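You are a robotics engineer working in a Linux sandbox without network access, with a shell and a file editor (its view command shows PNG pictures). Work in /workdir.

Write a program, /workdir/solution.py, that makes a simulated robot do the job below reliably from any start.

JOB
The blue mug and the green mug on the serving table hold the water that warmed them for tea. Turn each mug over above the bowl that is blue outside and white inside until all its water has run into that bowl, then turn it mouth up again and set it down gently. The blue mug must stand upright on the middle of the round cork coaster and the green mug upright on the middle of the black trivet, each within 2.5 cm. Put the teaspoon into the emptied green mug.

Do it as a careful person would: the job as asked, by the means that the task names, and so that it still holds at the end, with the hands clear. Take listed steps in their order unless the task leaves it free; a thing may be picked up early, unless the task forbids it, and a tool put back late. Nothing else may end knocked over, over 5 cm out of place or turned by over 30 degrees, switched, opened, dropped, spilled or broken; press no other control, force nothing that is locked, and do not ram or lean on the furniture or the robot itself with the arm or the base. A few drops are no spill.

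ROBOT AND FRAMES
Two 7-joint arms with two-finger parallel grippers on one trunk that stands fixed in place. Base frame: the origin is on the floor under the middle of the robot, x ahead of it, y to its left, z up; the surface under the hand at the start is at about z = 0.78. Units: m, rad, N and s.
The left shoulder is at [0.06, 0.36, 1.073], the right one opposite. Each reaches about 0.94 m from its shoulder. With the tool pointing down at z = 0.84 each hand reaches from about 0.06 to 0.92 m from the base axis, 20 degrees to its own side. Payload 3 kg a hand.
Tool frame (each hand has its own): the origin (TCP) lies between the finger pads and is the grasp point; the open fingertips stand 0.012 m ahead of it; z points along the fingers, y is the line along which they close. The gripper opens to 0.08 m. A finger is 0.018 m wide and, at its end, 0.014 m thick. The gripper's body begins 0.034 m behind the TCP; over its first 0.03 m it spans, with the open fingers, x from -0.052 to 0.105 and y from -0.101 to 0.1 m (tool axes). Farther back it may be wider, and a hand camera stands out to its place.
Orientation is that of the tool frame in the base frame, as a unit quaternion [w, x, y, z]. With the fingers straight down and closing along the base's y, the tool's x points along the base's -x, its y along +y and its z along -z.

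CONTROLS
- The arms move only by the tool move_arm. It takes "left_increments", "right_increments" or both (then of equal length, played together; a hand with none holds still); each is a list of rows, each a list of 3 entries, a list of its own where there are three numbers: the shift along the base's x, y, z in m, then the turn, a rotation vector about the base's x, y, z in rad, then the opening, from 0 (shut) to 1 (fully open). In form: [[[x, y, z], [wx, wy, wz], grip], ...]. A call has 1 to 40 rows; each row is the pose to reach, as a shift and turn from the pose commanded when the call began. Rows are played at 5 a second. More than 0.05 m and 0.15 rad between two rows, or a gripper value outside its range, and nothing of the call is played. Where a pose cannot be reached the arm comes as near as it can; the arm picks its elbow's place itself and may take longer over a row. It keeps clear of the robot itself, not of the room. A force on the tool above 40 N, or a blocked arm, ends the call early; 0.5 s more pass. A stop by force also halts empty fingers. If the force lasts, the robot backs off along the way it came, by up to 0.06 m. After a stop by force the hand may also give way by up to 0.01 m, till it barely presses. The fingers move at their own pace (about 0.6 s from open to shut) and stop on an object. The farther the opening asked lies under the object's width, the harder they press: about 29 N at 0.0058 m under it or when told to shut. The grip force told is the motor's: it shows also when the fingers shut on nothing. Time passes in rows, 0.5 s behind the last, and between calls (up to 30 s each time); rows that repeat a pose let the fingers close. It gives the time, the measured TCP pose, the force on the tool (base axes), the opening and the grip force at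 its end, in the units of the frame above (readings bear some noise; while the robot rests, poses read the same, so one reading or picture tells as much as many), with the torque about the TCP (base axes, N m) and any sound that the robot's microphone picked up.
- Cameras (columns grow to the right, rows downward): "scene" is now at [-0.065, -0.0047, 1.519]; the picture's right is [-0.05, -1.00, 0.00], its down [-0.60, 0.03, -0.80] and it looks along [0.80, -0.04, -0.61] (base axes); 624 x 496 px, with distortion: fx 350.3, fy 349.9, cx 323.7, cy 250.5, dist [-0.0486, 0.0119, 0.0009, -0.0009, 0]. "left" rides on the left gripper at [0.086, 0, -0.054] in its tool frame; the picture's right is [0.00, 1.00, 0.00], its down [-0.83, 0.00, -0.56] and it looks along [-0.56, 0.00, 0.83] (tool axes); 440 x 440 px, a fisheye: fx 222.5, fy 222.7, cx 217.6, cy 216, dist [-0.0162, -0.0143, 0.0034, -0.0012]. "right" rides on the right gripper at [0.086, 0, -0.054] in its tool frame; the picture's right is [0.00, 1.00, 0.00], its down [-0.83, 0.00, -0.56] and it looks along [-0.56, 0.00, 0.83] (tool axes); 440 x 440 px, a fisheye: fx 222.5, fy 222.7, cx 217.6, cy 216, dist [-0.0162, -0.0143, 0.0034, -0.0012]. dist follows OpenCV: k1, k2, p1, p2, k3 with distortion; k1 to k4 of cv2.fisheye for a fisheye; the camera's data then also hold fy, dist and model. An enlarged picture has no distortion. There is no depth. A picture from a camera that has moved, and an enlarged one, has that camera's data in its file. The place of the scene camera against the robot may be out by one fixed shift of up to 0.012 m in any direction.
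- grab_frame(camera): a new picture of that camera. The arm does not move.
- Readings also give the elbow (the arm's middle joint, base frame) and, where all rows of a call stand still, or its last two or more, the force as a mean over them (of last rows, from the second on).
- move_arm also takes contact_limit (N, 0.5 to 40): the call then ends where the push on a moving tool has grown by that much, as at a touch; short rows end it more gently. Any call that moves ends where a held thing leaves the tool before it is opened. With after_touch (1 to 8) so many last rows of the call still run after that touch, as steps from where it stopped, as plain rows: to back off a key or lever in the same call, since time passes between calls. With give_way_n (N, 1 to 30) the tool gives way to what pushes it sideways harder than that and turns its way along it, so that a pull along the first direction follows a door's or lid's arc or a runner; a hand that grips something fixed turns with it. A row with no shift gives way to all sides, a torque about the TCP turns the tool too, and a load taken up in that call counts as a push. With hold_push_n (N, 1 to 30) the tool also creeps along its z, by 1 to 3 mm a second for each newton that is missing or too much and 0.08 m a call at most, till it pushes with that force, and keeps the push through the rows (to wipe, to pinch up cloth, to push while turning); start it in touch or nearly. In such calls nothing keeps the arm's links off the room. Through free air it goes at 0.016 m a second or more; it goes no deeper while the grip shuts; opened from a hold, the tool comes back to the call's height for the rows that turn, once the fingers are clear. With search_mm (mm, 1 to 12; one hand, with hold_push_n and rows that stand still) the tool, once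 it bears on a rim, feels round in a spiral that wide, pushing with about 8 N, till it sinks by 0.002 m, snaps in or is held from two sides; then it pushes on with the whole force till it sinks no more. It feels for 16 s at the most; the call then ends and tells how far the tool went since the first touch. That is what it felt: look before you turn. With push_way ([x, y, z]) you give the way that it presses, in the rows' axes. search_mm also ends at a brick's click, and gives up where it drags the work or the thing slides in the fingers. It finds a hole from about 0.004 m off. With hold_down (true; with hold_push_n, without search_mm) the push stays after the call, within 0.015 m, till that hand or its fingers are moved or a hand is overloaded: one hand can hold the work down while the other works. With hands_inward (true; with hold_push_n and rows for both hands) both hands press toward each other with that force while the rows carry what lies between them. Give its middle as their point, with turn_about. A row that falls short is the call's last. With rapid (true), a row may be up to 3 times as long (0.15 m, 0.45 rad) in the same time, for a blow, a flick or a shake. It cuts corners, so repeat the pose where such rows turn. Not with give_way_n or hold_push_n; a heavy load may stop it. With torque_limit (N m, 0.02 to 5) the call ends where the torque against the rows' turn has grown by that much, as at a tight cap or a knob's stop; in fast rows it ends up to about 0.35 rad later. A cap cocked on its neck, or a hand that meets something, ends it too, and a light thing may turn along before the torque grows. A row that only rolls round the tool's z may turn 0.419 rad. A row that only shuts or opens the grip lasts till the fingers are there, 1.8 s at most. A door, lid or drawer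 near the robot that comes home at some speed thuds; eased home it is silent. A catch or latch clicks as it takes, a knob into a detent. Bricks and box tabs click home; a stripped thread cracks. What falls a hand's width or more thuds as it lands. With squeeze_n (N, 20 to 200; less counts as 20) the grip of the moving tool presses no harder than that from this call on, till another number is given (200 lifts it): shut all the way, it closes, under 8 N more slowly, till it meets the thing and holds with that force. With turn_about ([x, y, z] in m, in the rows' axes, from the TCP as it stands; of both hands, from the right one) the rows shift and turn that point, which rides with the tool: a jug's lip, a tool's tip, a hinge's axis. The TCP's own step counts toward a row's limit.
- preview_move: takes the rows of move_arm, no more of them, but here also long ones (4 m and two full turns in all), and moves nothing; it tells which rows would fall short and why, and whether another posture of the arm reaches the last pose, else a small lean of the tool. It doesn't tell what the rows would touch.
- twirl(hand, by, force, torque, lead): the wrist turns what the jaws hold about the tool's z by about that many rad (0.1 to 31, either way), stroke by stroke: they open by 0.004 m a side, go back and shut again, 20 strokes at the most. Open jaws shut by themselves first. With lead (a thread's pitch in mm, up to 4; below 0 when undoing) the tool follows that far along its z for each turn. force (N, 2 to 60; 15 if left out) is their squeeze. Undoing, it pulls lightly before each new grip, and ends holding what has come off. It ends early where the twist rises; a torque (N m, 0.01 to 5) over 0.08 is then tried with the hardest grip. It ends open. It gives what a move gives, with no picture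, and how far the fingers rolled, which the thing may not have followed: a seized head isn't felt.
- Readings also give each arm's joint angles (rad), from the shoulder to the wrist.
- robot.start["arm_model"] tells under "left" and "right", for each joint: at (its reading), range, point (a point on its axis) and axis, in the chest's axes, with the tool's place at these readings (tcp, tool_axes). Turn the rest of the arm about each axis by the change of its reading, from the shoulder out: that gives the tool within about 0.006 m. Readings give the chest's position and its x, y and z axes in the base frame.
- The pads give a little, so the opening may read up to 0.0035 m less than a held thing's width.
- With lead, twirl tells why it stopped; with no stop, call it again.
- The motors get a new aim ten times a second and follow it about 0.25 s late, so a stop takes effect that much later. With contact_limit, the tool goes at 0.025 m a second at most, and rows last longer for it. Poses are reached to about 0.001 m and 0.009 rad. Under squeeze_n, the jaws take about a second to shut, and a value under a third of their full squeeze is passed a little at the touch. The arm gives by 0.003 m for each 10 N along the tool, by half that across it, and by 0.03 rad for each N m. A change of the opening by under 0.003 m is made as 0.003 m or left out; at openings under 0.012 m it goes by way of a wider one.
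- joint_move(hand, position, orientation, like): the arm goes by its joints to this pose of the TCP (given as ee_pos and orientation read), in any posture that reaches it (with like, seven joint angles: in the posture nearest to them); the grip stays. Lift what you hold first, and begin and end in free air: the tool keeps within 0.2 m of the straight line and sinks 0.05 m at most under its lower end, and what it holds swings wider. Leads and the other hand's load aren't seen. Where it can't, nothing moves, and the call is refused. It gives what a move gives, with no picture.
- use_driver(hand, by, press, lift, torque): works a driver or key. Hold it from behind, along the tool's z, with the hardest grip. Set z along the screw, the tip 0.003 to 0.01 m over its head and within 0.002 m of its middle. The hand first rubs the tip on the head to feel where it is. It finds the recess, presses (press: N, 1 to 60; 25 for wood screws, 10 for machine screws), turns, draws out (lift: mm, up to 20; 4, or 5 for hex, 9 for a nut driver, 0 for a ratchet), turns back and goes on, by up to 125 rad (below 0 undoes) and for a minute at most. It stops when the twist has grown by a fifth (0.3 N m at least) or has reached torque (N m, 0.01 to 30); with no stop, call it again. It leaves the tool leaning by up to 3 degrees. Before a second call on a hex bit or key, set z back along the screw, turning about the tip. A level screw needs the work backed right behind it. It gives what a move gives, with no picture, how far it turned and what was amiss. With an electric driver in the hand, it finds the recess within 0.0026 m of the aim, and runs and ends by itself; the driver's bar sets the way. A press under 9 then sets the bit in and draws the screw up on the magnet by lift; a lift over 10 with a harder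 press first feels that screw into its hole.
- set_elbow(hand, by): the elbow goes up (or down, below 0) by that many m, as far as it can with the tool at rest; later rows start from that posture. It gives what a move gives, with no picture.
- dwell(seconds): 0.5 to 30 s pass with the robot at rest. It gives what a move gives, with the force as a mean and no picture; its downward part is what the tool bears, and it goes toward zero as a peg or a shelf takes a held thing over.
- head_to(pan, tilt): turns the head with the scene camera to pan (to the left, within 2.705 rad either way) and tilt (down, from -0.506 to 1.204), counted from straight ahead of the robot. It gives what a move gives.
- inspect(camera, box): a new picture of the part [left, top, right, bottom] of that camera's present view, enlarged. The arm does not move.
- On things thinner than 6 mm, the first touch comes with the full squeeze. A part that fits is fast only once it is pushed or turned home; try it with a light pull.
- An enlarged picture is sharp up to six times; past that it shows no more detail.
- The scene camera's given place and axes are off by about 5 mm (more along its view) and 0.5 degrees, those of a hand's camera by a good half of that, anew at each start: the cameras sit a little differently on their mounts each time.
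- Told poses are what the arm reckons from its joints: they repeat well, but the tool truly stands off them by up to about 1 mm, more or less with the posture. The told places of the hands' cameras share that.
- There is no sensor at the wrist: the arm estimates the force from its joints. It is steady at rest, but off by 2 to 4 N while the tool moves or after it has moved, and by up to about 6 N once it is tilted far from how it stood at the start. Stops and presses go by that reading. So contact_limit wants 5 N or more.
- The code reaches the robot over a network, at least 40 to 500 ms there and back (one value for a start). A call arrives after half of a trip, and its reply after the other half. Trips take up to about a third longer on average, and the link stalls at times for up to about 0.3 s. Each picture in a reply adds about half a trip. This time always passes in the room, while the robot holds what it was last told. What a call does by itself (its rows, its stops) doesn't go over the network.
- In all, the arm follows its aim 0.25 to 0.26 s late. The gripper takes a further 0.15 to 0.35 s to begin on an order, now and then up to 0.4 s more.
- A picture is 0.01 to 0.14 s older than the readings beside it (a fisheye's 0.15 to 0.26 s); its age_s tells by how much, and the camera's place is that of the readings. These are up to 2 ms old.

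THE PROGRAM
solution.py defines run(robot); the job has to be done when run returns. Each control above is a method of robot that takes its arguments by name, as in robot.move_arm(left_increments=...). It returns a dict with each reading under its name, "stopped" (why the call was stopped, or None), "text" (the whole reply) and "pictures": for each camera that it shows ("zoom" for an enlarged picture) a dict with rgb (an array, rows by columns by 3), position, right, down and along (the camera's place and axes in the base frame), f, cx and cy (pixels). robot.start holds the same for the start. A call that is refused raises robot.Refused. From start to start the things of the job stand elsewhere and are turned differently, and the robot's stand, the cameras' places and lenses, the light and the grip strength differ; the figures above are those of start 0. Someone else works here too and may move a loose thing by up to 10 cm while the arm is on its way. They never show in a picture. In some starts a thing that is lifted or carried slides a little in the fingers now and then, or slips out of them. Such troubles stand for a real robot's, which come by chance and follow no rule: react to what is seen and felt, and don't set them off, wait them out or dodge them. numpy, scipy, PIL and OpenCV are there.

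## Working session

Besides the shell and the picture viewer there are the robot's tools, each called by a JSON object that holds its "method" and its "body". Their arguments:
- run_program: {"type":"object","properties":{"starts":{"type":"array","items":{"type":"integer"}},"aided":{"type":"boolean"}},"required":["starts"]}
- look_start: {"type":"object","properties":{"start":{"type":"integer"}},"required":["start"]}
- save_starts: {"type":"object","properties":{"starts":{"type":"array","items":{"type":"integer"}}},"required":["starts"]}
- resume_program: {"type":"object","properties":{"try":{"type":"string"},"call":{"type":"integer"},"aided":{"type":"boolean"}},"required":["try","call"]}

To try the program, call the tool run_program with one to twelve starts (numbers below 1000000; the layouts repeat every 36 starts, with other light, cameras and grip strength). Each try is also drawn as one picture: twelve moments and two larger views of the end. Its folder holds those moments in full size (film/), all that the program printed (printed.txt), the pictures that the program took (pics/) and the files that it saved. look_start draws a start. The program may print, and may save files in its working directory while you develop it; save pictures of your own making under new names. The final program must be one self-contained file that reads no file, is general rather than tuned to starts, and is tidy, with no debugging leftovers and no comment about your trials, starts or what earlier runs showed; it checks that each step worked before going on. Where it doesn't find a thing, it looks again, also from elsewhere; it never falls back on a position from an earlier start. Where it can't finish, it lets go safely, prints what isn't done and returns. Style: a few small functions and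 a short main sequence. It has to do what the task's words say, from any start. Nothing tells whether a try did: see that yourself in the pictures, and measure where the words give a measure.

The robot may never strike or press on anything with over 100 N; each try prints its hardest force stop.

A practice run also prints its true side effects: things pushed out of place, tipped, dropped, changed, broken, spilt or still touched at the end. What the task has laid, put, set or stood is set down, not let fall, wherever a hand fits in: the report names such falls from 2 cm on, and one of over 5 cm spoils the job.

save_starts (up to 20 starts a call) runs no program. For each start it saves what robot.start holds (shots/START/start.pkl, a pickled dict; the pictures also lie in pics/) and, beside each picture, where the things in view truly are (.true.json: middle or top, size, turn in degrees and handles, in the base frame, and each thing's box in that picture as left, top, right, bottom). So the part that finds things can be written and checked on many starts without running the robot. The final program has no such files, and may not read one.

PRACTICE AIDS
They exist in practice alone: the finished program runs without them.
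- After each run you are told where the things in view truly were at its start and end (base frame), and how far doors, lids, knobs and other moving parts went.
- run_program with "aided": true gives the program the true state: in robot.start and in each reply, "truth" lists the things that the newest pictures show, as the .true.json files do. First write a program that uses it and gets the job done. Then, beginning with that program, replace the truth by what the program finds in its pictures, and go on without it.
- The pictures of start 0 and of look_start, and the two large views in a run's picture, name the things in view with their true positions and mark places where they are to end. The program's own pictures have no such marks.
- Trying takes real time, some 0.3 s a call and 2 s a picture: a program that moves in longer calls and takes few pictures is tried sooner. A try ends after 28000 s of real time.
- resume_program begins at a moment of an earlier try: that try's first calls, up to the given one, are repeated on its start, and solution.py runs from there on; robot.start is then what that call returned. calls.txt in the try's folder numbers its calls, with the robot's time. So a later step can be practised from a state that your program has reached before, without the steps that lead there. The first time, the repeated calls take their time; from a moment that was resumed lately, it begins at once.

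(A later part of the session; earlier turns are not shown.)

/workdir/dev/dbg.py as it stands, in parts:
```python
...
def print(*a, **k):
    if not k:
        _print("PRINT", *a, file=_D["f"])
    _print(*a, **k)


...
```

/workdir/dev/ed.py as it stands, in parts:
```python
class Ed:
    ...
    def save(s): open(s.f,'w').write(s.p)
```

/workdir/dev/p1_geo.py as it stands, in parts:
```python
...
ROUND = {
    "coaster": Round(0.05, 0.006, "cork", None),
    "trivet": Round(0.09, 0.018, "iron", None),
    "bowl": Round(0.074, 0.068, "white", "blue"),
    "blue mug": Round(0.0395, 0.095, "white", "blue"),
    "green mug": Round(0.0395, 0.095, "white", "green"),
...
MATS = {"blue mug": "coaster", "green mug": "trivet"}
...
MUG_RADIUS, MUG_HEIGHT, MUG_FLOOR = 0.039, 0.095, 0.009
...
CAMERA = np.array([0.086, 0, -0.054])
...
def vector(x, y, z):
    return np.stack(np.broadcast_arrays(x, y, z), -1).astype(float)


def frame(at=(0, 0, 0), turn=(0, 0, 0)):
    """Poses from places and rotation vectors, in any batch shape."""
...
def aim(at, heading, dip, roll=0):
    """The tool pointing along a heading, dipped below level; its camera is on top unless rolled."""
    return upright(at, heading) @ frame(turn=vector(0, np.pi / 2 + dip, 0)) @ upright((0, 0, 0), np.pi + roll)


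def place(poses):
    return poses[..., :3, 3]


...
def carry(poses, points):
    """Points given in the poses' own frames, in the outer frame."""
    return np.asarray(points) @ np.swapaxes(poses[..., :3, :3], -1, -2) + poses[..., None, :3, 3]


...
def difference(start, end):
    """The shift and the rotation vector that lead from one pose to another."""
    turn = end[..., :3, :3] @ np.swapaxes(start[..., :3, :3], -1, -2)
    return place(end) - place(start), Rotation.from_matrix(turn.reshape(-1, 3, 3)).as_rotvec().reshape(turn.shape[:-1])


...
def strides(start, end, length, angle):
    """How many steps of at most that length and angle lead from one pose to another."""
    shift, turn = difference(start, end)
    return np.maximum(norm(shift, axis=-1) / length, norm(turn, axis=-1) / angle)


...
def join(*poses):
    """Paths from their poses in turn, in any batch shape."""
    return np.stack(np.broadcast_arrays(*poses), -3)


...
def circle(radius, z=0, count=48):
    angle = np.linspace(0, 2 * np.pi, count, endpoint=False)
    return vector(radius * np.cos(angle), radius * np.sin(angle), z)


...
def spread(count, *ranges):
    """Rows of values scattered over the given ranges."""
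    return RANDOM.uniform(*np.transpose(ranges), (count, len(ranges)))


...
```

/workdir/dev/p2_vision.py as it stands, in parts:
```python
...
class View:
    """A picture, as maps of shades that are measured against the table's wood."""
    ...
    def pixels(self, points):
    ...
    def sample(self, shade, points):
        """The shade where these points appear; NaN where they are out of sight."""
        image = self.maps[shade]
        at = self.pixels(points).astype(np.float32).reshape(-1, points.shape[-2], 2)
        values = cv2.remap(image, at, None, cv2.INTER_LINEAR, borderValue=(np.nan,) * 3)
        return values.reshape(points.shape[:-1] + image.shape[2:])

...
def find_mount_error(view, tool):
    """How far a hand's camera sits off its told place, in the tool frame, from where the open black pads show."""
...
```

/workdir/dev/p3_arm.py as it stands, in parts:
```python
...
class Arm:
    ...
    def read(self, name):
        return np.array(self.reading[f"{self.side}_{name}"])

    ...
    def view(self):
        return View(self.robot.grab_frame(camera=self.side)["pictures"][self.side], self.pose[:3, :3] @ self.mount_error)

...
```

View /workdir/dev/hv.png

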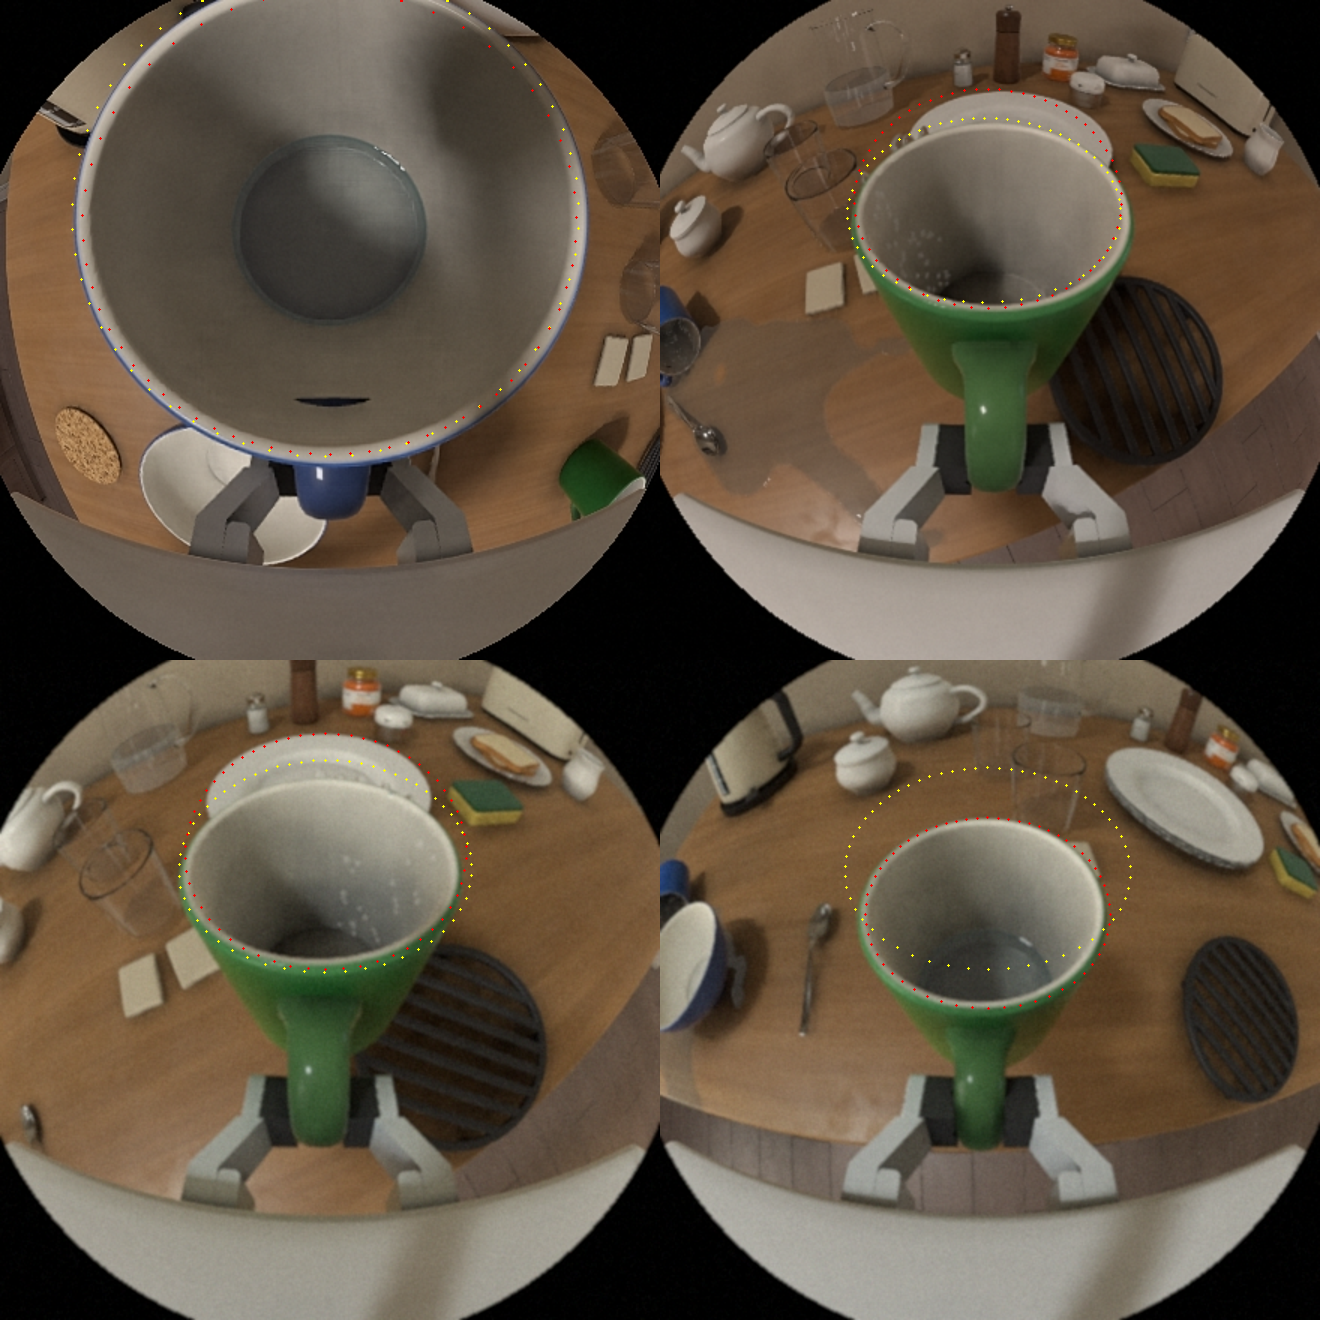

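```bash
cd /workdir && python3 -c "import scipy;print(scipy.__version__)"; cat runs/025_start8/pics/018_left.json | head -c 700; echo; cat > dev/mkset.py <<'E'
import pickle,glob,json,re,os
exec(''.join(open('/workdir/dev/'+f).read() for f in ['p1_geo.py','p2_vision.py','p3_arm.py','p4_job.py']))
from PIL import Image
def load(j):
    d=json.load(open(j)); d['rgb']=np.array(Image.open(j[:-5]+'.png').convert('RGB')); return d
def toolof(p):
    C=np.array([p['right'],p['down'],p['along']]).T
    a=np.radians(34); M=np.array([[0,1,0],[-np.cos(a),0,-np.sin(a)],[-np.sin(a),0,np.cos(a)]]).T
    T=np.eye(4); T[:3,:3]=C@M.T; T[:3,3]=np.array(p['position'])-T[:3,:3]@CAMERA; return T
S=[]
for run in sorted(glob.glob('/workdir/runs/02[56]_start*')):
    rows=[]
    if '025_' in run:
        for l in open(run+'/printed.txt'):
            if l[:2] in('b ','g '):
                for m in re.finditer(r'(LOST[^(]*\([^(]*)?\((-?\d+),(-?\d+),t(\d+)\)',l):
                    rows.append((l[0],.040,int(m[2]),int(m[3]),int(m[4]),bool(m[1])))
    else:
        for l in open(run+'/ex.txt'):
            w=l.split(); rows.append((w[0],int(w[3])/1e3,int(w[6]),int(w[7]),int(w[8]),len(w)>10))
    for side,c in(('left','b'),('right','g')):
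        p0=load(run+f'/pics/000_{side}.json'); err=find_mount_error(View(p0),toolof(p0))
        R=[r for r in rows if r[0]==c]
        js=sorted(glob.glob(run+f'/pics/*_{side}.json'))[1:]
        ps=[(j,toolof(json.load(open(j)))) for j in js]
        ps=[(j,T) for j,T in ps[1:] if T[2,3]>.915]
        for (j,T),r in zip(ps,R):
            if r[5]: break
            p=load(j); dip=np.arcsin(-T[2,2]); t=np.radians(r[4])
            hx,hz=r[2]/1e3,r[3]/1e3+.055-r[1]
            mug=frame(place(T)+(hx,0,hz),(0,t,0))@frame((.071,0,-.055))
            G=inv(mug)@T
            S.append(dict(tag=j[14:],name='blue mug' if c=='b' else 'green mug',pic=p,tool=T,err=err,true=(-G[0,3],G[2,3],dip-t),odd=r[4]>6 or abs(r[3])>5))
for run in sorted(glob.glob('/workdir/runs/02[3]_start*')+glob.glob('/workdir/runs/018_start*')):
    for n,_,name,tool,before,new,truth,(cam,pic) in pickle.load(open(run+'/log.pkl','rb')):
        if name not in MATS: continue
        ts=[t for t in truth if t['name']=='mug']; t=min(ts,key=lambda t:norm(np.array(t['centre'])-place(tool)))
        if t['tilt']>8: 
            G=inv(new); tr=(-G[0,3],G[2,3],np.arcsin(-G[2,2]))
        else:
            y=np.radians(t['yaw']); G=inv(frame(t['handles'][0],(0,0,y+np.pi))@frame(turn=(0,np.radians(t['tilt']),0))@frame((.071,0,-.055)))@tool; tr=(-G[0,3],G[2,3],np.arcsin(-G[2,2]))
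        p0=load(run+f'/pics/000_{cam}.json'); err=find_mount_error(View(p0),toolof(p0))
        S.append(dict(tag=f'{run[14:]}:{n}',name=name,pic=pic,tool=tool,err=err,true=tr,odd=True))
        d=difference(tool,toolof(pic))
print(len(S),sum(s['odd'] for s in S),d)
pickle.dump(S,open('/workdir/dev/held.pkl','wb'))
E
python3 dev/mkset.py
```

```text
1.16.1
{"position": [0.8361, 0.3174, 1.0303], "right": [0.0, -1.0, -0.0004], "down": [-0.9654, 0.0001, -0.261], "along": [0.261, 0.0004, -0.9654], "f": 222.5, "cx": 217.6, "cy": 216.0, "fy": 222.7, "dist": [-0.0162, -0.0143, 0.0034, -0.0012], "model": "fisheye", "age_s": 0.194}
576 207 (array([-0.00105701, -0.00068547, -0.00022379]), array([0.0014851 , 0.00276096, 0.00136489]))
```

```bash
cd /workdir/dev && cat > hn.py <<'E'
from scipy.optimize import differential_evolution
HANDLE_LOOP = vector(-np.array([44, 52, 58, 63, 67, 70, 72, 71, 69, 62, 52]), 0, (80, 81, 80, 77, 73, 68, 59, 50, 43, 30, 21)) / 1000
def find_held_mug(view, thing, tool):
    """The mug's pose in the tool frame, from its outline: it may have slid in the fingers, and swung about them."""
    side, up = spread(4000, (-0.85, 0.85), (-1.05, 0.6)).T
    rays = vector(np.cos(side) * np.sin(up), np.sin(side), np.cos(side) * np.cos(up)) @ frame(turn=(0, -0.4, 0))[:3, :3].T
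    wall, white = (np.nan_to_num(view.sample(shade, view.eye + rays @ tool[:3, :3].T), nan=0.5) for shade in (thing.wall, "white"))
    eye = carry(inv(tool), [view.eye])

    def grasp(out, up, dip):
        return aim(vector(-out, 0, up), 0, dip)

    def misfit(values):
        poses = grasp(*values)
        start, ways = carry(poses, eye), rays @ np.swapaxes(poses[:, :3, :3], 1, 2)
        (x, y, z), (dx, dy, dz) = np.moveaxis(start, -1, 0), np.moveaxis(ways, -1, 0)
        flat, toward = dx**2 + dy**2, -x * dx - y * dy
        chord = toward**2 - flat * (x**2 + y**2 - MUG_RADIUS**2)
        near, far = (z + dz * (toward + sign * np.sqrt(np.abs(chord))) / flat for sign in (-1, 1))
        body = (chord > 0) & (toward > 0) & (0 < near) & (near < MUG_HEIGHT)
        mouth = (chord > 0) & (near > MUG_HEIGHT) & (far < MUG_HEIGHT)
        knots = HANDLE_LOOP - start
        handle = (ways @ np.swapaxes(knots, 1, 2) > np.sqrt(np.sum(knots**2, -1) - 0.007**2)[:, None]).any(-1)
        return (body | handle) @ (0.4 - wall) + (mouth & ~handle) @ (W * (0.5 - white) + wall)

    fit = differential_evolution(misfit, ((0.05, 0.08), (0.02, 0.095), (-0.6, 1.4)), vectorized=True, updating="deferred", polish=False, tol=0.003, maxiter=40, seed=0)
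    return inv(grasp(*fit.x)), fit.fun / wall.sum(), fit.nit, wall.sum(), fit.fun
E
cat > ht.py <<'E'
import pickle,sys,time
exec(''.join(open('/workdir/dev/'+f).read() for f in ['p1_geo.py','p2_vision.py','p3_arm.py','p4_job.py']))
W=float(sys.argv[1]); exec(open('hn.py').read())
np.set_printoptions(precision=1,suppress=True,linewidth=200)
S=pickle.load(open('held.pkl','rb')); S=[s for i,s in enumerate(S) if (s['odd'] and (':' in s['tag'] or i%2==0 or s['true'][1]>.06 and s['tag'][:3]=='025')) or i%25==0]
E=[];t0=time.time()
for s in S[int(sys.argv[2])::2]:
    v=View(s['pic'],s['tool'][:3,:3]@s['err']); P,*q=find_held_mug(v,ROUND[s['name']],s['tool']); G=inv(P)
    k=np.array([1e3,1e3,57.3]); got=np.array([-G[0,3],G[2,3],np.arcsin(-G[2,2])])*k; e=got-np.array(s['true'])*k; E.append([*e,*q])
    if np.abs(e).max()>6: print(s['tag'],'true',np.array(s['true'])*k,'got',got,np.round(q,2))
E=np.array(E); np.set_printoptions(precision=2); print(len(E),np.median(E,0),E.std(0),E.min(0),E.max(0),(time.time()-t0)/len(E),sep='\n')
E
export OMP_NUM_THREADS=1 OPENBLAS_NUM_THREADS=1; (python3 ht.py 0.3 0 > o1 2>&1 & python3 ht.py 0.3 1 > o2 2>&1; wait); cat o1 o2
```

```text
025_start14/pics/050_right.json true [ 70.5  82.2 -16.5] got [ 77.4  84.5 -15.9] [ -0.4  36.  222.6 -92.8]
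025_start8/pics/163_left.json true [61.  74.8 31.8] got [65.4 81.3 37. ] [  -0.9   28.   146.2 -135.7]
026_start14/pics/356_right.json true [66.4 63.  23.6] got [64.8 70.1 25. ] [  -0.7   25.   237.6 -174.9]
026_start14/pics/397_right.json true [68.  55.1 32.7] got [67.2 63.5 20.9] [  -0.7   30.   292.1 -204.5]
026_start23/pics/076_left.json true [63.  67.  37.9] got [71.  56.2 39.8] [  -0.9   39.   227.3 -205.8]
026_start5/pics/339_right.json true [65.1 63.1 33.3] got [65.3 70.2 34.9] [  -0.9   26.   156.8 -146.8]
018_start24:29 true [66.9 54.4 31.3] got [73.7 48.4 43.9] [  -0.8   34.   211.4 -178.6]
018_start3:30 true [68.2 54.7 31.4] got [74.3 62.3 39. ] [  -0.8   40.   188.  -157. ]
018_start40:20 true [70.3 55.3 27.5] got [75.  57.7 36.6] [  -0.7   40.   229.8 -170.1]
018_start40:57 true [71.4 56.4 33. ] got [73.2 47.5 42.2] [  -0.9   32.   231.  -210.2]
023_start21:32 true [68.1 55.7 26.7] got [74.7 50.8 42.2] [  -0.8   30.   239.7 -188.4]
023_start6:29 true [69.5 53.9 40.3] got [75.9 53.1 49.5] [  -1.1   31.   189.1 -199.9]
023_start9:28 true [67.9 55.3 34.1] got [72.  53.7 42.9] [  -0.9   30.   228.1 -205.1]
92
[   2.02    0.84    1.53   -0.82   30.    227.71 -204.15]
[ 2.15  3.07  3.29  0.5   4.06 53.78 40.37]
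[  -4.07  -10.82  -11.76   -5.01   23.     56.12 -296.2 ]
[  8.02   8.37  15.44  -0.42  40.   339.   -92.76]
0.3559704759846563
025_start8/pics/166_left.json true [61.  74.8 32. ] got [65.7 80.3 38.3] [  -0.9   23.   144.2 -136. ]
026_start14/pics/228_right.json true [ 65.2  63.  -19.5] got [71.9 24.8 52.5] [  -0.8   37.   303.1 -236.2]
026_start14/pics/313_right.json true [62.1 67.7 24.5] got [70.  55.2 34.5] [  -0.8   30.   299.  -242.2]
026_start14/pics/379_right.json true [61.9 67.6 25.5] got [69.7 56.2 32.9] [  -0.8   27.   292.9 -233.2]
018_start24:16 true [67.4 54.7 34. ] got [73.1 52.8 42.9] [  -0.9   31.   231.6 -204.6]
018_start24:27 true [66.9 54.8 33. ] got [73.3 60.6 39.7] [  -0.8   40.   160.3 -131.5]
018_start3:32 true [68.3 54.6 31.6] got [72.5 61.1 34.7] [  -0.8   26.   220.7 -182.4]
018_start40:16 true [70.1 55.4 29.1] got [74.4 50.7 39.9] [  -0.8   28.   302.6 -225.5]
018_start40:23 true [70.4 55.1 27.4] got [74.7 56.7 36.7] [  -0.8   38.   233.7 -175.8]
023_start21:30 true [68.3 55.5 26.6] got [74.5 60.4 34.4] [  -0.7   33.   215.7 -139.9]
023_start21:34 true [68.4 55.8 26.6] got [73.4 53.1 37.9] [  -0.8   28.   225.6 -173. ]
023_start6:27 true [68.8 52.9 40.2] got [74.3 61.1 45.4] [  -0.9   26.   166.5 -149.1]
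023_start8:69 true [71.3 55.9 29.9] got [72.7 48.2 41.2] [  -0.8   32.   251.8 -197.9]
023_start9:16 true [67.2 55.3 34.5] got [73.  55.1 43.8] [  -0.9   29.   228.  -205.5]
91
[   2.31    1.24    1.46   -0.86   30.    227.44 -201.26]
[ 2.1   5.16  7.82  0.29  4.18 55.22 42.29]
[  -2.15  -38.24   -1.59   -2.21   23.     99.52 -303.19]
[  7.93   8.16  71.94  -0.42  40.   412.99 -93.25]
0.3659909662309584
```

```bash
cd /workdir/dev && cat > hv2.py <<'E'
import pickle,sys,time
exec(''.join(open('/workdir/dev/'+f).read() for f in ['p1_geo.py','p2_vision.py','p3_arm.py','p4_job.py']))
exec(open('hn.py').read())
from PIL import Image, ImageDraw
S={s['tag']:s for s in pickle.load(open('held.pkl','rb'))}
ims=[]
for t in sys.argv[1:]:
    s=S[t]; v=View(s['pic'],s['tool'][:3,:3]@s['err']); r,z,dip=s['true']; P=s['tool']@inv(aim((-r,0,z),0,dip))
    for a in (s['pic']['rgb'],(np.dstack([v.maps['white'],v.maps[ROUND[s['name']].wall],0*v.maps['white']])*255).astype(np.uint8)):
        im=Image.fromarray(a).crop((90,30,350,390)).resize((390,540),Image.BICUBIC); d=ImageDraw.Draw(im)
        for pts,c in((circle(.039,.095,40),'yellow'),(circle(.039,0,40),'cyan'),(circle(.039,.05,40),'white'),(np.r_[HANDLE_LOOP+(0,.007,0),HANDLE_LOOP-(0,.007,0)],'magenta')):
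            for p in (v.pixels(carry(P,pts))-(89.5,29.5))*1.5: d.ellipse([p[0]-1,p[1]-1,p[0]+1,p[1]+1],fill=c)
        ims.append(im)
W=Image.new('RGB',(390*4,540*((len(ims)+3)//4)))
for i,im in enumerate(ims): W.paste(im,(390*(i%4),540*(i//4)))
W.save('hv.png')
E
python3 hv2.py 023_start21:32 018_start24:27 026_start14/pics/228_right.json 025_start8/pics/163_left.json
```

```text
(no output)
```

View /workdir/dev/hv.png

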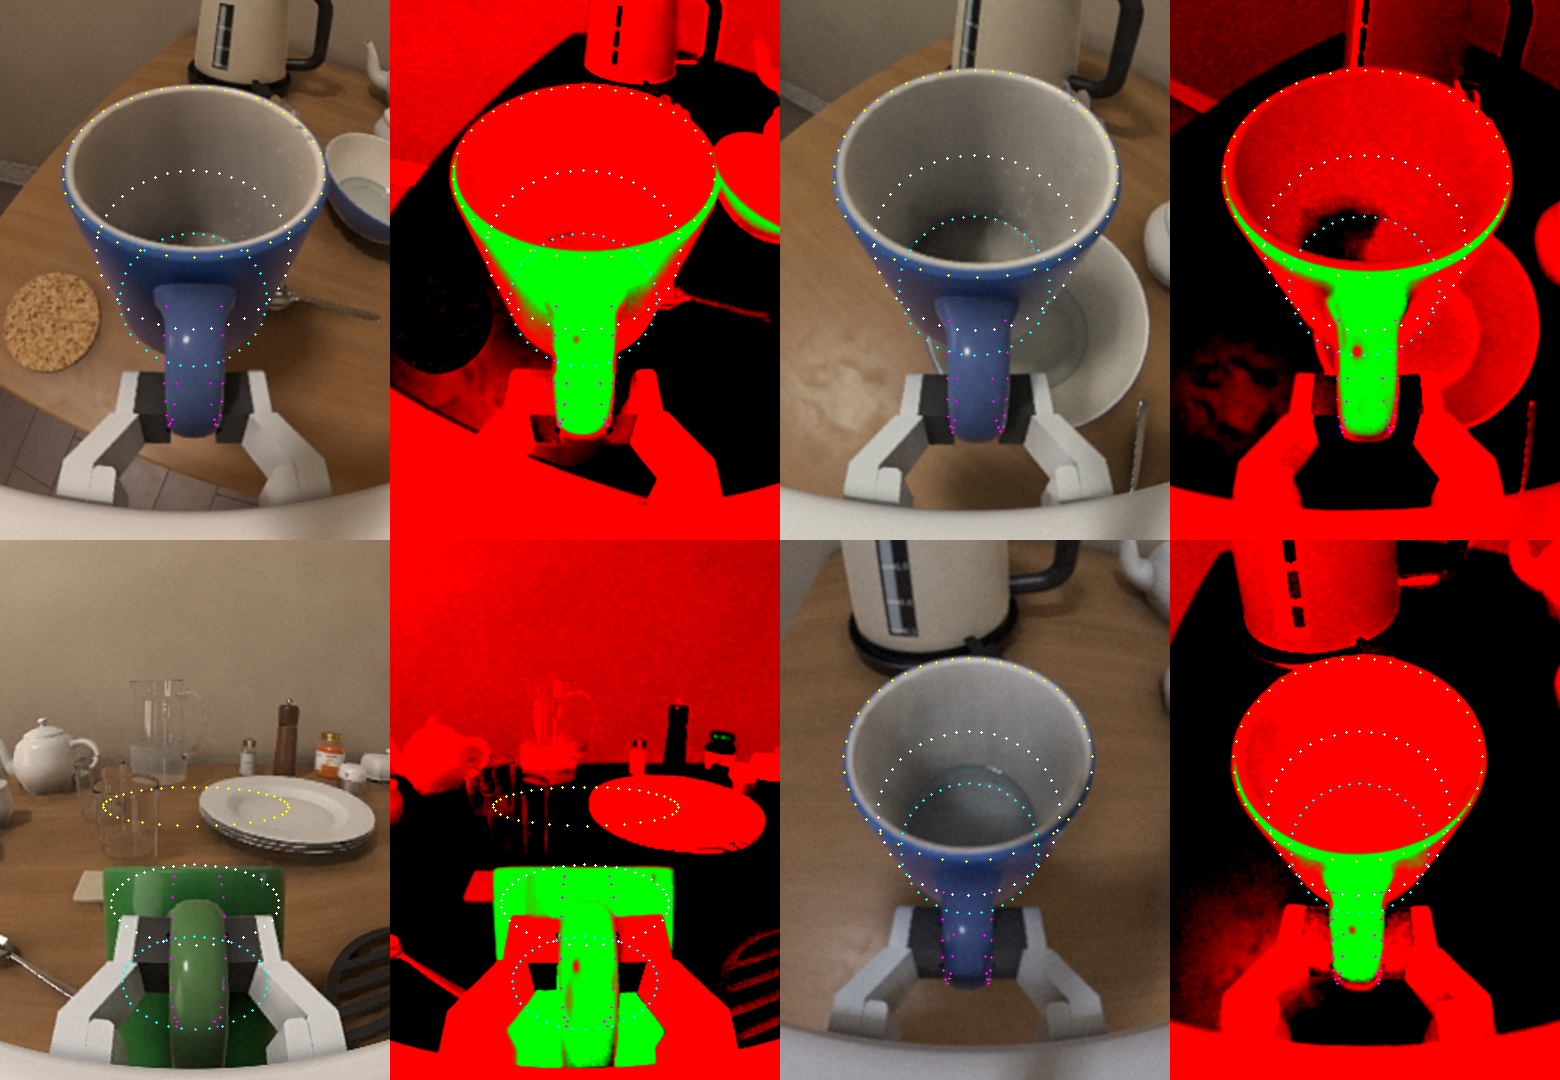

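```bash
cd /workdir/dev && cat > hn.py <<'E'
from scipy.optimize import differential_evolution
def find_held_mug(view, thing, tool, prior):
    spokes = circle(1, count=60)
    across = (spokes + 0.7 * spokes[:, :1] * (0, 0, 1)) * np.array(STEPS)[:, None, None]
    edge = spokes * (R0 + R1 * spokes[:, :1]) + (0, 0, MUG_HEIGHT)
    rings = np.array([edge - across, edge + across]).reshape(2, 1, -1, 3)

    def grasp(out, up, dip):
        return aim(vector(-out, 0, up), 0, dip)

    def misfit(values):
        points = carry(tool @ inv(grasp(*values)), rings)
        inside, outside = view.sample("white", points) - view.sample(thing.wall, points)
        return W * strides(prior, grasp(*values), 0.03, 0.5) - np.nan_to_num(inside - outside).mean(1)

    fit = differential_evolution(misfit, ((0.06, 0.073), (0.02, 0.09), (-0.6, 1.4)), popsize=40, vectorized=True, updating="deferred", polish=False, tol=0.003, maxiter=40, seed=0)
    return inv(grasp(*fit.x)), -fit.fun, fit.nit
E
cat > ht.py <<'E'
import pickle,sys,time
exec(''.join(open('/workdir/dev/'+f).read() for f in ['p1_geo.py','p2_vision.py','p3_arm.py','p4_job.py']))
STEPS=(.0015,.003,.005); R0,R1,W=.0385,.001,.03
exec(sys.argv[1]); exec(open('hn.py').read())
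np.set_printoptions(precision=1,suppress=True,linewidth=200)
S=pickle.load(open('held.pkl','rb')); S=[s for i,s in enumerate(S) if (s['odd'] and (':' in s['tag'] or i%2==0 or s['true'][1]>.06 and s['tag'][:3]=='025' or s['true'][2]<.2)) or i%25==0]
E=[];t0=time.time()
for s in S[int(sys.argv[2])::2]:
    v=View(s['pic'],s['tool'][:3,:3]@s['err'])
    prior=aim((-.068,0,.04 if s['tag'][:3]=='025' else .06),0,s['true'][2] if ':' in s['tag'] else np.arcsin(-s['tool'][2,2]))
    P,*q=find_held_mug(v,ROUND[s['name']],s['tool'],prior); G=inv(P)
    k=np.array([1e3,1e3,57.3]); got=np.array([-G[0,3],G[2,3],np.arcsin(-G[2,2])])*k; e=got-np.array(s['true'])*k; E.append([*e,*q])
    if np.abs(e).max()>5 or q[0]<.6: print(s['tag'],'true',np.array(s['true'])*k,'got',got,np.round(q[0]*100))
E=np.array(E); np.set_printoptions(precision=2); print(len(E),np.median(E,0),1.5*np.median(np.abs(E-np.median(E,0)),0),E.min(0),E.max(0),(time.time()-t0)/len(E),sep='\n')
E
export OMP_NUM_THREADS=1 OPENBLAS_NUM_THREADS=1; (python3 ht.py pass 0 > o1 2>&1 & python3 ht.py pass 1 > o2 2>&1; wait); cat o1 o2
```

```text
025_start11/pics/047_left.json true [66.2 43.8 55.3] got [72.  73.8 80.2] 81.0
025_start11/pics/077_left.json true [67.1 43.6 54.9] got [72.8 74.6 80.2] 80.0
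025_start11/pics/105_left.json true [65.2 44.1 55.1] got [71.9 74.2 80. ] 80.0
025_start11/pics/133_left.json true [66.9 42.6 54.7] got [69.2 50.3 61.3] 74.0
025_start11/pics/160_left.json true [66.2 43.8 55.2] got [71.9 73.5 80.1] 81.0
025_start2/pics/124_left.json true [66.  40.  36.7] got [ 66.4  49.9 -16.5] 84.0
025_start8/pics/163_left.json true [61.  74.8 31.8] got [60.  69.  28.9] 100.0
026_start14/pics/356_right.json true [66.4 63.  23.6] got [62.9 68.5 24.1] 119.0
026_start14/pics/397_right.json true [68.  55.1 32.7] got [67.  64.5 21.6] 121.0
026_start20/pics/164_left.json true [67.  62.  35.4] got [ 72.9  63.7 -18.3] 83.0
018_start1:21 true [70.4 54.5 36.8] got [ 73.   58.3 -24. ] 78.0
018_start24:22 true [69.8 54.4 33. ] got [ 72.9  57.4 -19.3] 78.0
018_start24:29 true [66.9 54.4 31.3] got [ 73.   57.4 -19.1] 80.0
018_start3:22 true [69.  54.8 31. ] got [72.8 64.  36. ] 86.0
018_start3:57 true [72.3 56.9 42.2] got [ 73.   59.5 -21. ] 76.0
018_start40:20 true [70.3 55.3 27.5] got [ 72.9  55.1 -11.1] 71.0
018_start40:57 true [71.4 56.4 33. ] got [ 69.9  55.8 -15.5] 88.0
023_start10:86 true [70.  55.7 34.5] got [73.  63.  39.8] 92.0
023_start11:16 true [68.2 54.5 66.7] got [67.8 69.1 80.2] 69.0
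023_start11:109 true [67.4 53.8 29.7] got [73.  60.7 38.2] 90.0
023_start11:140 true [66.3 54.2 44.2] got [71.3 64.7 52.7] 69.0
023_start21:16 true [68.9 54.3 36.5] got [71.6 59.7 39.7] 93.0
023_start5:135 true [65.9 55.2 26.4] got [73.  63.5 36.4] 97.0
023_start5:166 true [67.4 54.5 29.9] got [72.1 61.9 36.6] 86.0
023_start5:197 true [67.4 54.6 33.2] got [73.  60.  41.6] 102.0
023_start5:228 true [65.8 54.5 29.5] got [73.  60.7 41.3] 88.0
023_start6:22 true [71.2 54.9 40.2] got [ 73.   56.3 -22.4] 80.0
023_start6:29 true [69.5 53.9 40.3] got [ 73.   56.3 -21.7] 83.0
023_start7:41 true [67.2 54.7 42.9] got [70.  59.8 46.4] 109.0
023_start7:80 true [66.2 54.3 27. ] got [70.7 59.4 30.8] 95.0
023_start9:28 true [67.9 55.3 34.1] got [ 73.   56.  -21.4] 73.0
023_start9:160 true [67.2 54.9 32.1] got [70.9 61.  36.6] 96.0
94
[ 1.27  1.8   0.92  0.95 32.  ]
[2.19 3.24 2.25 0.2  6.  ]
[ -4.49  -5.81 -63.2    0.69  22.  ]
[ 7.19 31.05 25.31  1.25 40.  ]
0.22992971349269786
025_start11/pics/032_left.json true [65.6 44.1 52.2] got [68.2 50.9 62.1] 75.0
025_start11/pics/062_left.json true [65.9 42.9 55.2] got [72.4 74.  80.1] 79.0
025_start11/pics/146_left.json true [66.2 43.8 55.3] got [62.2 35.3 49.1] 73.0
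025_start11/pics/173_left.json true [64.4 44.2 56.2] got [70.5 72.5 80.2] 81.0
025_start11/pics/190_left.json true [67.4 42.5 52.6] got [64.9 36.6 49. ] 78.0
025_start11/pics/359_right.json true [64.7 39.1 38.7] got [ 60.   55.4 -23.3] 81.0
025_start8/pics/082_left.json true [66.  39.  40.7] got [ 69.8  53.9 -22.2] 88.0
025_start8/pics/166_left.json true [61.  74.8 32. ] got [60.  69.  28.8] 99.0
026_start14/pics/228_right.json true [ 65.2  63.  -19.5] got [ 70.6  37.3 -30.9] 24.0
026_start14/pics/313_right.json true [62.1 67.7 24.5] got [69.2 55.  34.3] 99.0
026_start14/pics/379_right.json true [61.9 67.6 25.5] got [69.  56.1 33.6] 99.0
026_start20/pics/354_right.json true [68.  55.  34.3] got [72.5 60.5 36.6] 105.0
026_start23/pics/076_left.json true [63.  67.  37.9] got [ 72.7  58.2 -16.5] 80.0
026_start5/pics/339_right.json true [65.1 63.1 33.3] got [64.2 69.1 34.8] 118.0
018_start1:16 true [69.1 54.6 36.9] got [72.9 62.3 41.3] 86.0
018_start1:54 true [71.5 56.7 36.2] got [ 73.   57.6 -20.5] 85.0
018_start24:31 true [66.8 54.6 32.9] got [ 71.8  57.9 -17. ] 80.0
018_start24:61 true [68.5 53.9 28.3] got [70.  59.3 31.2] 102.0
018_start3:54 true [70.1 54.1 41.2] got [72.  60.4 45.1] 93.0
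018_start3:60 true [72.9 57.4 42.7] got [ 72.8  59.3 -20.1] 77.0
018_start3:69 true [69.5 53.7 39.7] got [72.1 59.9 43.7] 80.0
018_start40:16 true [70.1 55.4 29.1] got [72.9 61.3 31.3] 88.0
018_start40:23 true [70.4 55.1 27.4] got [ 72.9  54.5 -11.9] 73.0
018_start40:30 true [69.9 54.6 28. ] got [73.  61.  31.7] 95.0
018_start40:60 true [71.6 56.3 32.7] got [ 72.6  56.4 -15.5] 88.0
023_start11:138 true [66.4 54.2 44.8] got [69.1 59.6 47.7] 100.0
023_start21:119 true [71.3 55.9 33.7] got [72.2 61.  37.5] 94.0
023_start6:16 true [68.8 53.7 40.4] got [ 73.   58.6 -19.7] 82.0
023_start6:27 true [68.8 52.9 40.2] got [ 73.   55.5 -23.1] 76.0
023_start6:31 true [69.2 54.  40.3] got [ 73.   56.8 -21.3] 86.0
023_start7:16 true [67.2 54.7 43.8] got [70.  59.9 47.1] 82.0
023_start8:69 true [71.3 55.9 29.9] got [ 71.2  55.9 -15.4] 87.0
023_start9:16 true [67.2 55.3 34.5] got [ 71.9  58.2 -16.5] 80.0
023_start9:76 true [68.6 55.1 44.1] got [ 73.   64.2 -22.2] 72.0
93
[ 1.81  2.15  1.29  0.95 31.  ]
[1.77 3.13 2.5  0.17 4.5 ]
[ -4.7  -25.73 -66.34   0.24  21.  ]
[ 9.71 31.17 24.91  1.24 40.  ]
0.22218243281046549
```

```bash
cd /workdir/dev && cat > hn.py <<'E'
def find_held_mug(view, thing, tool, prior):
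    spokes = circle(1, count=60)
    spokes = spokes[spokes[:, 0] < NEAR]
    across = (spokes + K * spokes[:, :1] * (0, 0, 1)) * np.array(STEPS)[:, None, None]
    edge = spokes * (R0 + R1 * spokes[:, :1]) + (0, 0, MUG_HEIGHT)
    rings = np.array([edge - across, edge + across]).reshape(2, 1, -1, 3)
    up, dip = np.mgrid[0.02:0.09:0.0015, -0.6:1.4:0.02].reshape(2, -1)
    grasps = aim(vector(prior[0, 3], 0, up), 0, dip)
    points = carry(tool @ inv(grasps), rings)
    white, wall = (np.nan_to_num(view.sample(shade, points)) for shade in ("white", thing.wall))
    score = np.minimum(wall[1] - wall[0], white[0] - white[1]).clip(0).mean(1) if MODE else (wall[1] - wall[0]).mean(1)
    best = (score - W * strides(prior, grasps, 0.03, 0.5)).argmax()
    return inv(grasps[best]), score[best], 0
E
sed -i 's/^STEPS=.*/STEPS=(.0015,.003); R0,R1,W,NEAR,K,MODE=.0378,0,.03,0.1,.7,0/; s/prior=aim((-.068,0,/prior=aim((-s["true"][0] if s["true"][1]<.06 else -.067,0,/; s/q\[0\]<.6/q[0]<.4/' ht.py
export OMP_NUM_THREADS=1 OPENBLAS_NUM_THREADS=1; (python3 ht.py pass 0 > o1 2>&1 & python3 ht.py pass 1 > o2 2>&1; wait); cat o1 o2 | cut -c1-100 | awk 'NR<25 || !/true/'; grep -c true o1 o2
```

```text
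025_start11/pics/017_left.json true [66.  41.9 52.4] got [ 66.   84.5 -34.4] 70.0
025_start11/pics/047_left.json true [66.2 43.8 55.3] got [66.2 45.5 56.2] 38.0
025_start11/pics/077_left.json true [67.1 43.6 54.9] got [ 67.1  89.  -34.4] 61.0
025_start11/pics/105_left.json true [65.2 44.1 55.1] got [65.2 45.5 53.9] 38.0
025_start11/pics/133_left.json true [66.9 42.6 54.7] got [66.9 42.5 55. ] 39.0
025_start11/pics/160_left.json true [66.2 43.8 55.2] got [66.2 47.  56.2] 38.0
025_start11/pics/186_left.json true [66.2 42.9 52.3] got [ 66.2  83.  -34.4] 74.0
025_start11/pics/200_left.json true [65.8 44.  52.9] got [ 65.8  83.  -34.4] 74.0
025_start14/pics/050_right.json true [ 70.5  82.2 -16.5] got [ 67.   75.5 -25.2] 72.0
025_start2/pics/092_left.json true [60.  73.6 33.9] got [ 67.   75.5 -19.5] 72.0
025_start2/pics/124_left.json true [66.  40.  36.7] got [ 66.  50. -16.] 81.0
025_start2/pics/178_left.json true [58.1 70.9 32.7] got [ 67.   75.5 -20.6] 75.0
025_start2/pics/300_right.json true [60.2 72.8 39.3] got [ 67.   78.5 -24.1] 65.0
025_start8/pics/122_left.json true [59.4 74.9 36.9] got [ 67.   78.5 -17.2] 64.0
025_start8/pics/163_left.json true [61.  74.8 31.8] got [ 67.   74.  -18.3] 73.0
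025_start8/pics/260_right.json true [66.  40.  37.7] got [ 66.   51.5 -18.3] 78.0
025_start8/pics/391_right.json true [68.1 35.9  7.3] got [68.1 32.  -5.7] 88.0
026_start14/pics/129_right.json true [61.5 68.3 22.4] got [ 67.   68.  -19.5] 83.0
026_start14/pics/173_right.json true [66.3 62.9 24.4] got [ 67.   60.5 -13.8] 82.0
026_start14/pics/226_right.json true [ 60.4  72.7 -10.8] got [ 67.   71.  -24.1] 90.0
026_start14/pics/290_right.json true [66.6 64.  23.5] got [ 67.   69.5 -20.6] 83.0
026_start14/pics/356_right.json true [66.4 63.  23.6] got [ 67.   68.  -18.3] 83.0
026_start14/pics/397_right.json true [68.  55.1 32.7] got [ 68.   60.5 -14.9] 83.0
026_start17/pics/459_right.json true [66.8 62.5 27.9] got [ 67.   60.5 -11.5] 79.0
94
[  0.     1.87 -46.24   0.8    0.  ]
[ 0.    3.46 10.2   0.05  0.  ]
[ -3.54  -6.7  -89.26   0.32   0.  ]
[ 8.92 45.4   6.66  0.9   0.  ]
0.09752016625505813
93
[  0.     1.95 -48.57   0.8    0.  ]
[ 0.    3.68 11.63  0.06  0.  ]
[ -4.14 -11.74 -87.53   0.36   0.  ]
[ 9.23 41.72 11.4   0.92  0.  ]
0.10899034366812757
o1:94
o2:92
```

```bash
cd /workdir/dev && cat > hn.py <<'E'
def find_held_mug(view, thing, tool, prior):
    spokes = circle(1, count=60)
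    across = (spokes + K * spokes[:, :1] * (0, 0, 1)) * np.array(STEPS)[:, None, None]
    edge = spokes * (R0 + R1 * spokes[:, :1]) + (0, 0, MUG_HEIGHT)
    rings = np.array([edge - across, edge + across]).reshape(2, 1, -1, 3)
    up, dip = np.mgrid[0.02:0.09:0.001, -0.6:1.4:0.02].reshape(2, -1)
    grasps = aim(vector(prior[0, 3], 0, up), 0, dip)
    points = carry(tool @ inv(grasps), rings)
    inside, outside = view.sample("white", points) * WH - view.sample(thing.wall, points)
    contrast = np.nan_to_num(inside - outside).reshape(len(grasps), len(STEPS), -1).mean(1)
    px = view.pixels(carry(tool @ inv(grasps), edge))
    length = np.minimum(norm(px - np.roll(px, 1, 1), axis=-1), 25)
    score = (contrast * length ** P).mean(1) / 8 ** P
    best = (score * (1 - W * strides(prior, grasps, 0.03, 0.5))).argmax()
    return inv(grasps[best]), score[best], 0
E
sed -i 's/^STEPS=.*/STEPS=(.0015,.003); R0,R1,W,K,P,WH=.0383,0.0005,.05,.7,1,.5/' ht.py
export OMP_NUM_THREADS=1 OPENBLAS_NUM_THREADS=1; (python3 ht.py pass 0 > o1 2>&1 & python3 ht.py pass 1 > o2 2>&1; wait); cat o1 o2 | cut -c1-100 | awk 'NR<40 || !/true/'; grep -c true o1 o2
```

```text
Traceback (most recent call last):
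  File "/workdir/dev/ht.py", line 11, in <module>
    P,*q=find_held_mug(v,ROUND[s['name']],s['tool'],prior); G=inv(P)
         ~~~~~~~~~~~~~^^^^^^^^^^^^^^^^^^^^^^^^^^^^^^^^^^^^
  File "<string>", line 13, in find_held_mug
ValueError: operands could not be broadcast together with shapes (7000,60) (4,4) 
Traceback (most recent call last):
  File "/workdir/dev/ht.py", line 11, in <module>
    P,*q=find_held_mug(v,ROUND[s['name']],s['tool'],prior); G=inv(P)
         ~~~~~~~~~~~~~^^^^^^^^^^^^^^^^^^^^^^^^^^^^^^^^^^^^
  File "<string>", line 13, in find_held_mug
ValueError: operands could not be broadcast together with shapes (7000,60) (4,4) 
o1:0
o2:0
```

```bash
cd /workdir/dev && sed -i 's/P,\*q=find_held_mug(v,ROUND\[s\[.name.\]\],s\[.tool.\],prior); G=inv(P)/Q,*q=find_held_mug(v,ROUND[s["name"]],s["tool"],prior); G=inv(Q)/' ht.py
cat > hr.sh <<'E'
export OMP_NUM_THREADS=1 OPENBLAS_NUM_THREADS=1; (python3 ht.py "$1" 0 > o1 2>&1 & python3 ht.py "$1" 1 > o2 2>&1; wait); cat o1 o2 | cut -c1-100 | awk -v n=${2:-40} 'NR<n || !/true/'; grep -c true o1 o2
E
sh hr.sh pass
```

```text
025_start2/pics/092_left.json true [60.  73.6 33.9] got [67. 88. 55.] 53.0
025_start2/pics/178_left.json true [58.1 70.9 32.7] got [67.  89.  57.3] 55.0
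025_start2/pics/300_right.json true [60.2 72.8 39.3] got [67.  83.  60.7] 39.0
025_start8/pics/122_left.json true [59.4 74.9 36.9] got [67.  88.  61.9] 48.0
025_start8/pics/163_left.json true [61.  74.8 31.8] got [67.  89.  51.6] 54.0
026_start14/pics/129_right.json true [61.5 68.3 22.4] got [67.  80.  29.8] 77.0
026_start14/pics/226_right.json true [ 60.4  72.7 -10.8] got [67. 78. -8.] 55.0
026_start14/pics/290_right.json true [66.6 64.  23.5] got [67. 82. 39.] 72.0
026_start14/pics/356_right.json true [66.4 63.  23.6] got [67.  79.  30.9] 78.0
026_start14/pics/397_right.json true [68.  55.1 32.7] got [68.  67.  24.1] 80.0
026_start26/pics/182_left.json true [63.  67.  38.4] got [67.  74.  42.4] 73.0
026_start5/pics/305_right.json true [61.8 75.4 -5.1] got [67.  81.  -2.3] 54.0
026_start8/pics/053_left.json true [62.  75.6  2.2] got [67.  80.   5.7] 55.0
94
[ 0.   -0.32  0.26  0.76  0.  ]
[0.   2.17 1.51 0.12 0.  ]
[-3.54 -4.8  -8.61  0.39  0.  ]
[ 8.92 18.06 24.97  1.1   0.  ]
0.3032723665237427
025_start11/pics/173_left.json true [64.4 44.2 56.2] got [64.4 38.  52.7] 95.0
025_start2/pics/096_left.json true [59.9 72.6 34. ] got [67. 88. 55.] 53.0
025_start2/pics/175_left.json true [59.1 70.9 32.8] got [67.  89.  57.3] 56.0
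025_start2/pics/297_right.json true [59.3 73.9 39.3] got [67.  84.  61.9] 39.0
025_start8/pics/125_left.json true [59.3 73.9 36.7] got [67.  88.  61.9] 47.0
025_start8/pics/166_left.json true [61.  74.8 32. ] got [67.  89.  48.1] 53.0
026_start14/pics/195_right.json true [62.3 67.9 23.6] got [67.  77.  29.8] 79.0
026_start14/pics/228_right.json true [ 65.2  63.  -19.5] got [67.  40.  50.4] 36.0
026_start14/pics/313_right.json true [62.1 67.7 24.5] got [67.  52.  32.1] 85.0
026_start14/pics/379_right.json true [61.9 67.6 25.5] got [67.  53.  30.9] 84.0
026_start17/pics/480_right.json true [62.5 68.1 26.9] got [67.  78.  32.1] 74.0
026_start2/pics/148_left.json true [ 57.8  67.6 -19.7] got [ 67.   71.  -17.2] 46.0
026_start23/pics/076_left.json true [63.  67.  37.9] got [67.  52.  35.5] 70.0
026_start5/pics/339_right.json true [65.1 63.1 33.3] got [67. 76. 39.] 78.0
93
[ 0.   -0.6   0.44  0.78  0.  ]
[0.   2.55 1.97 0.08 0.  ]
[ -4.14 -23.01  -3.5    0.36   0.  ]
[ 9.23 18.13 69.89  1.05  0.  ]
0.29362116834168794
o1:13
o2:14
```

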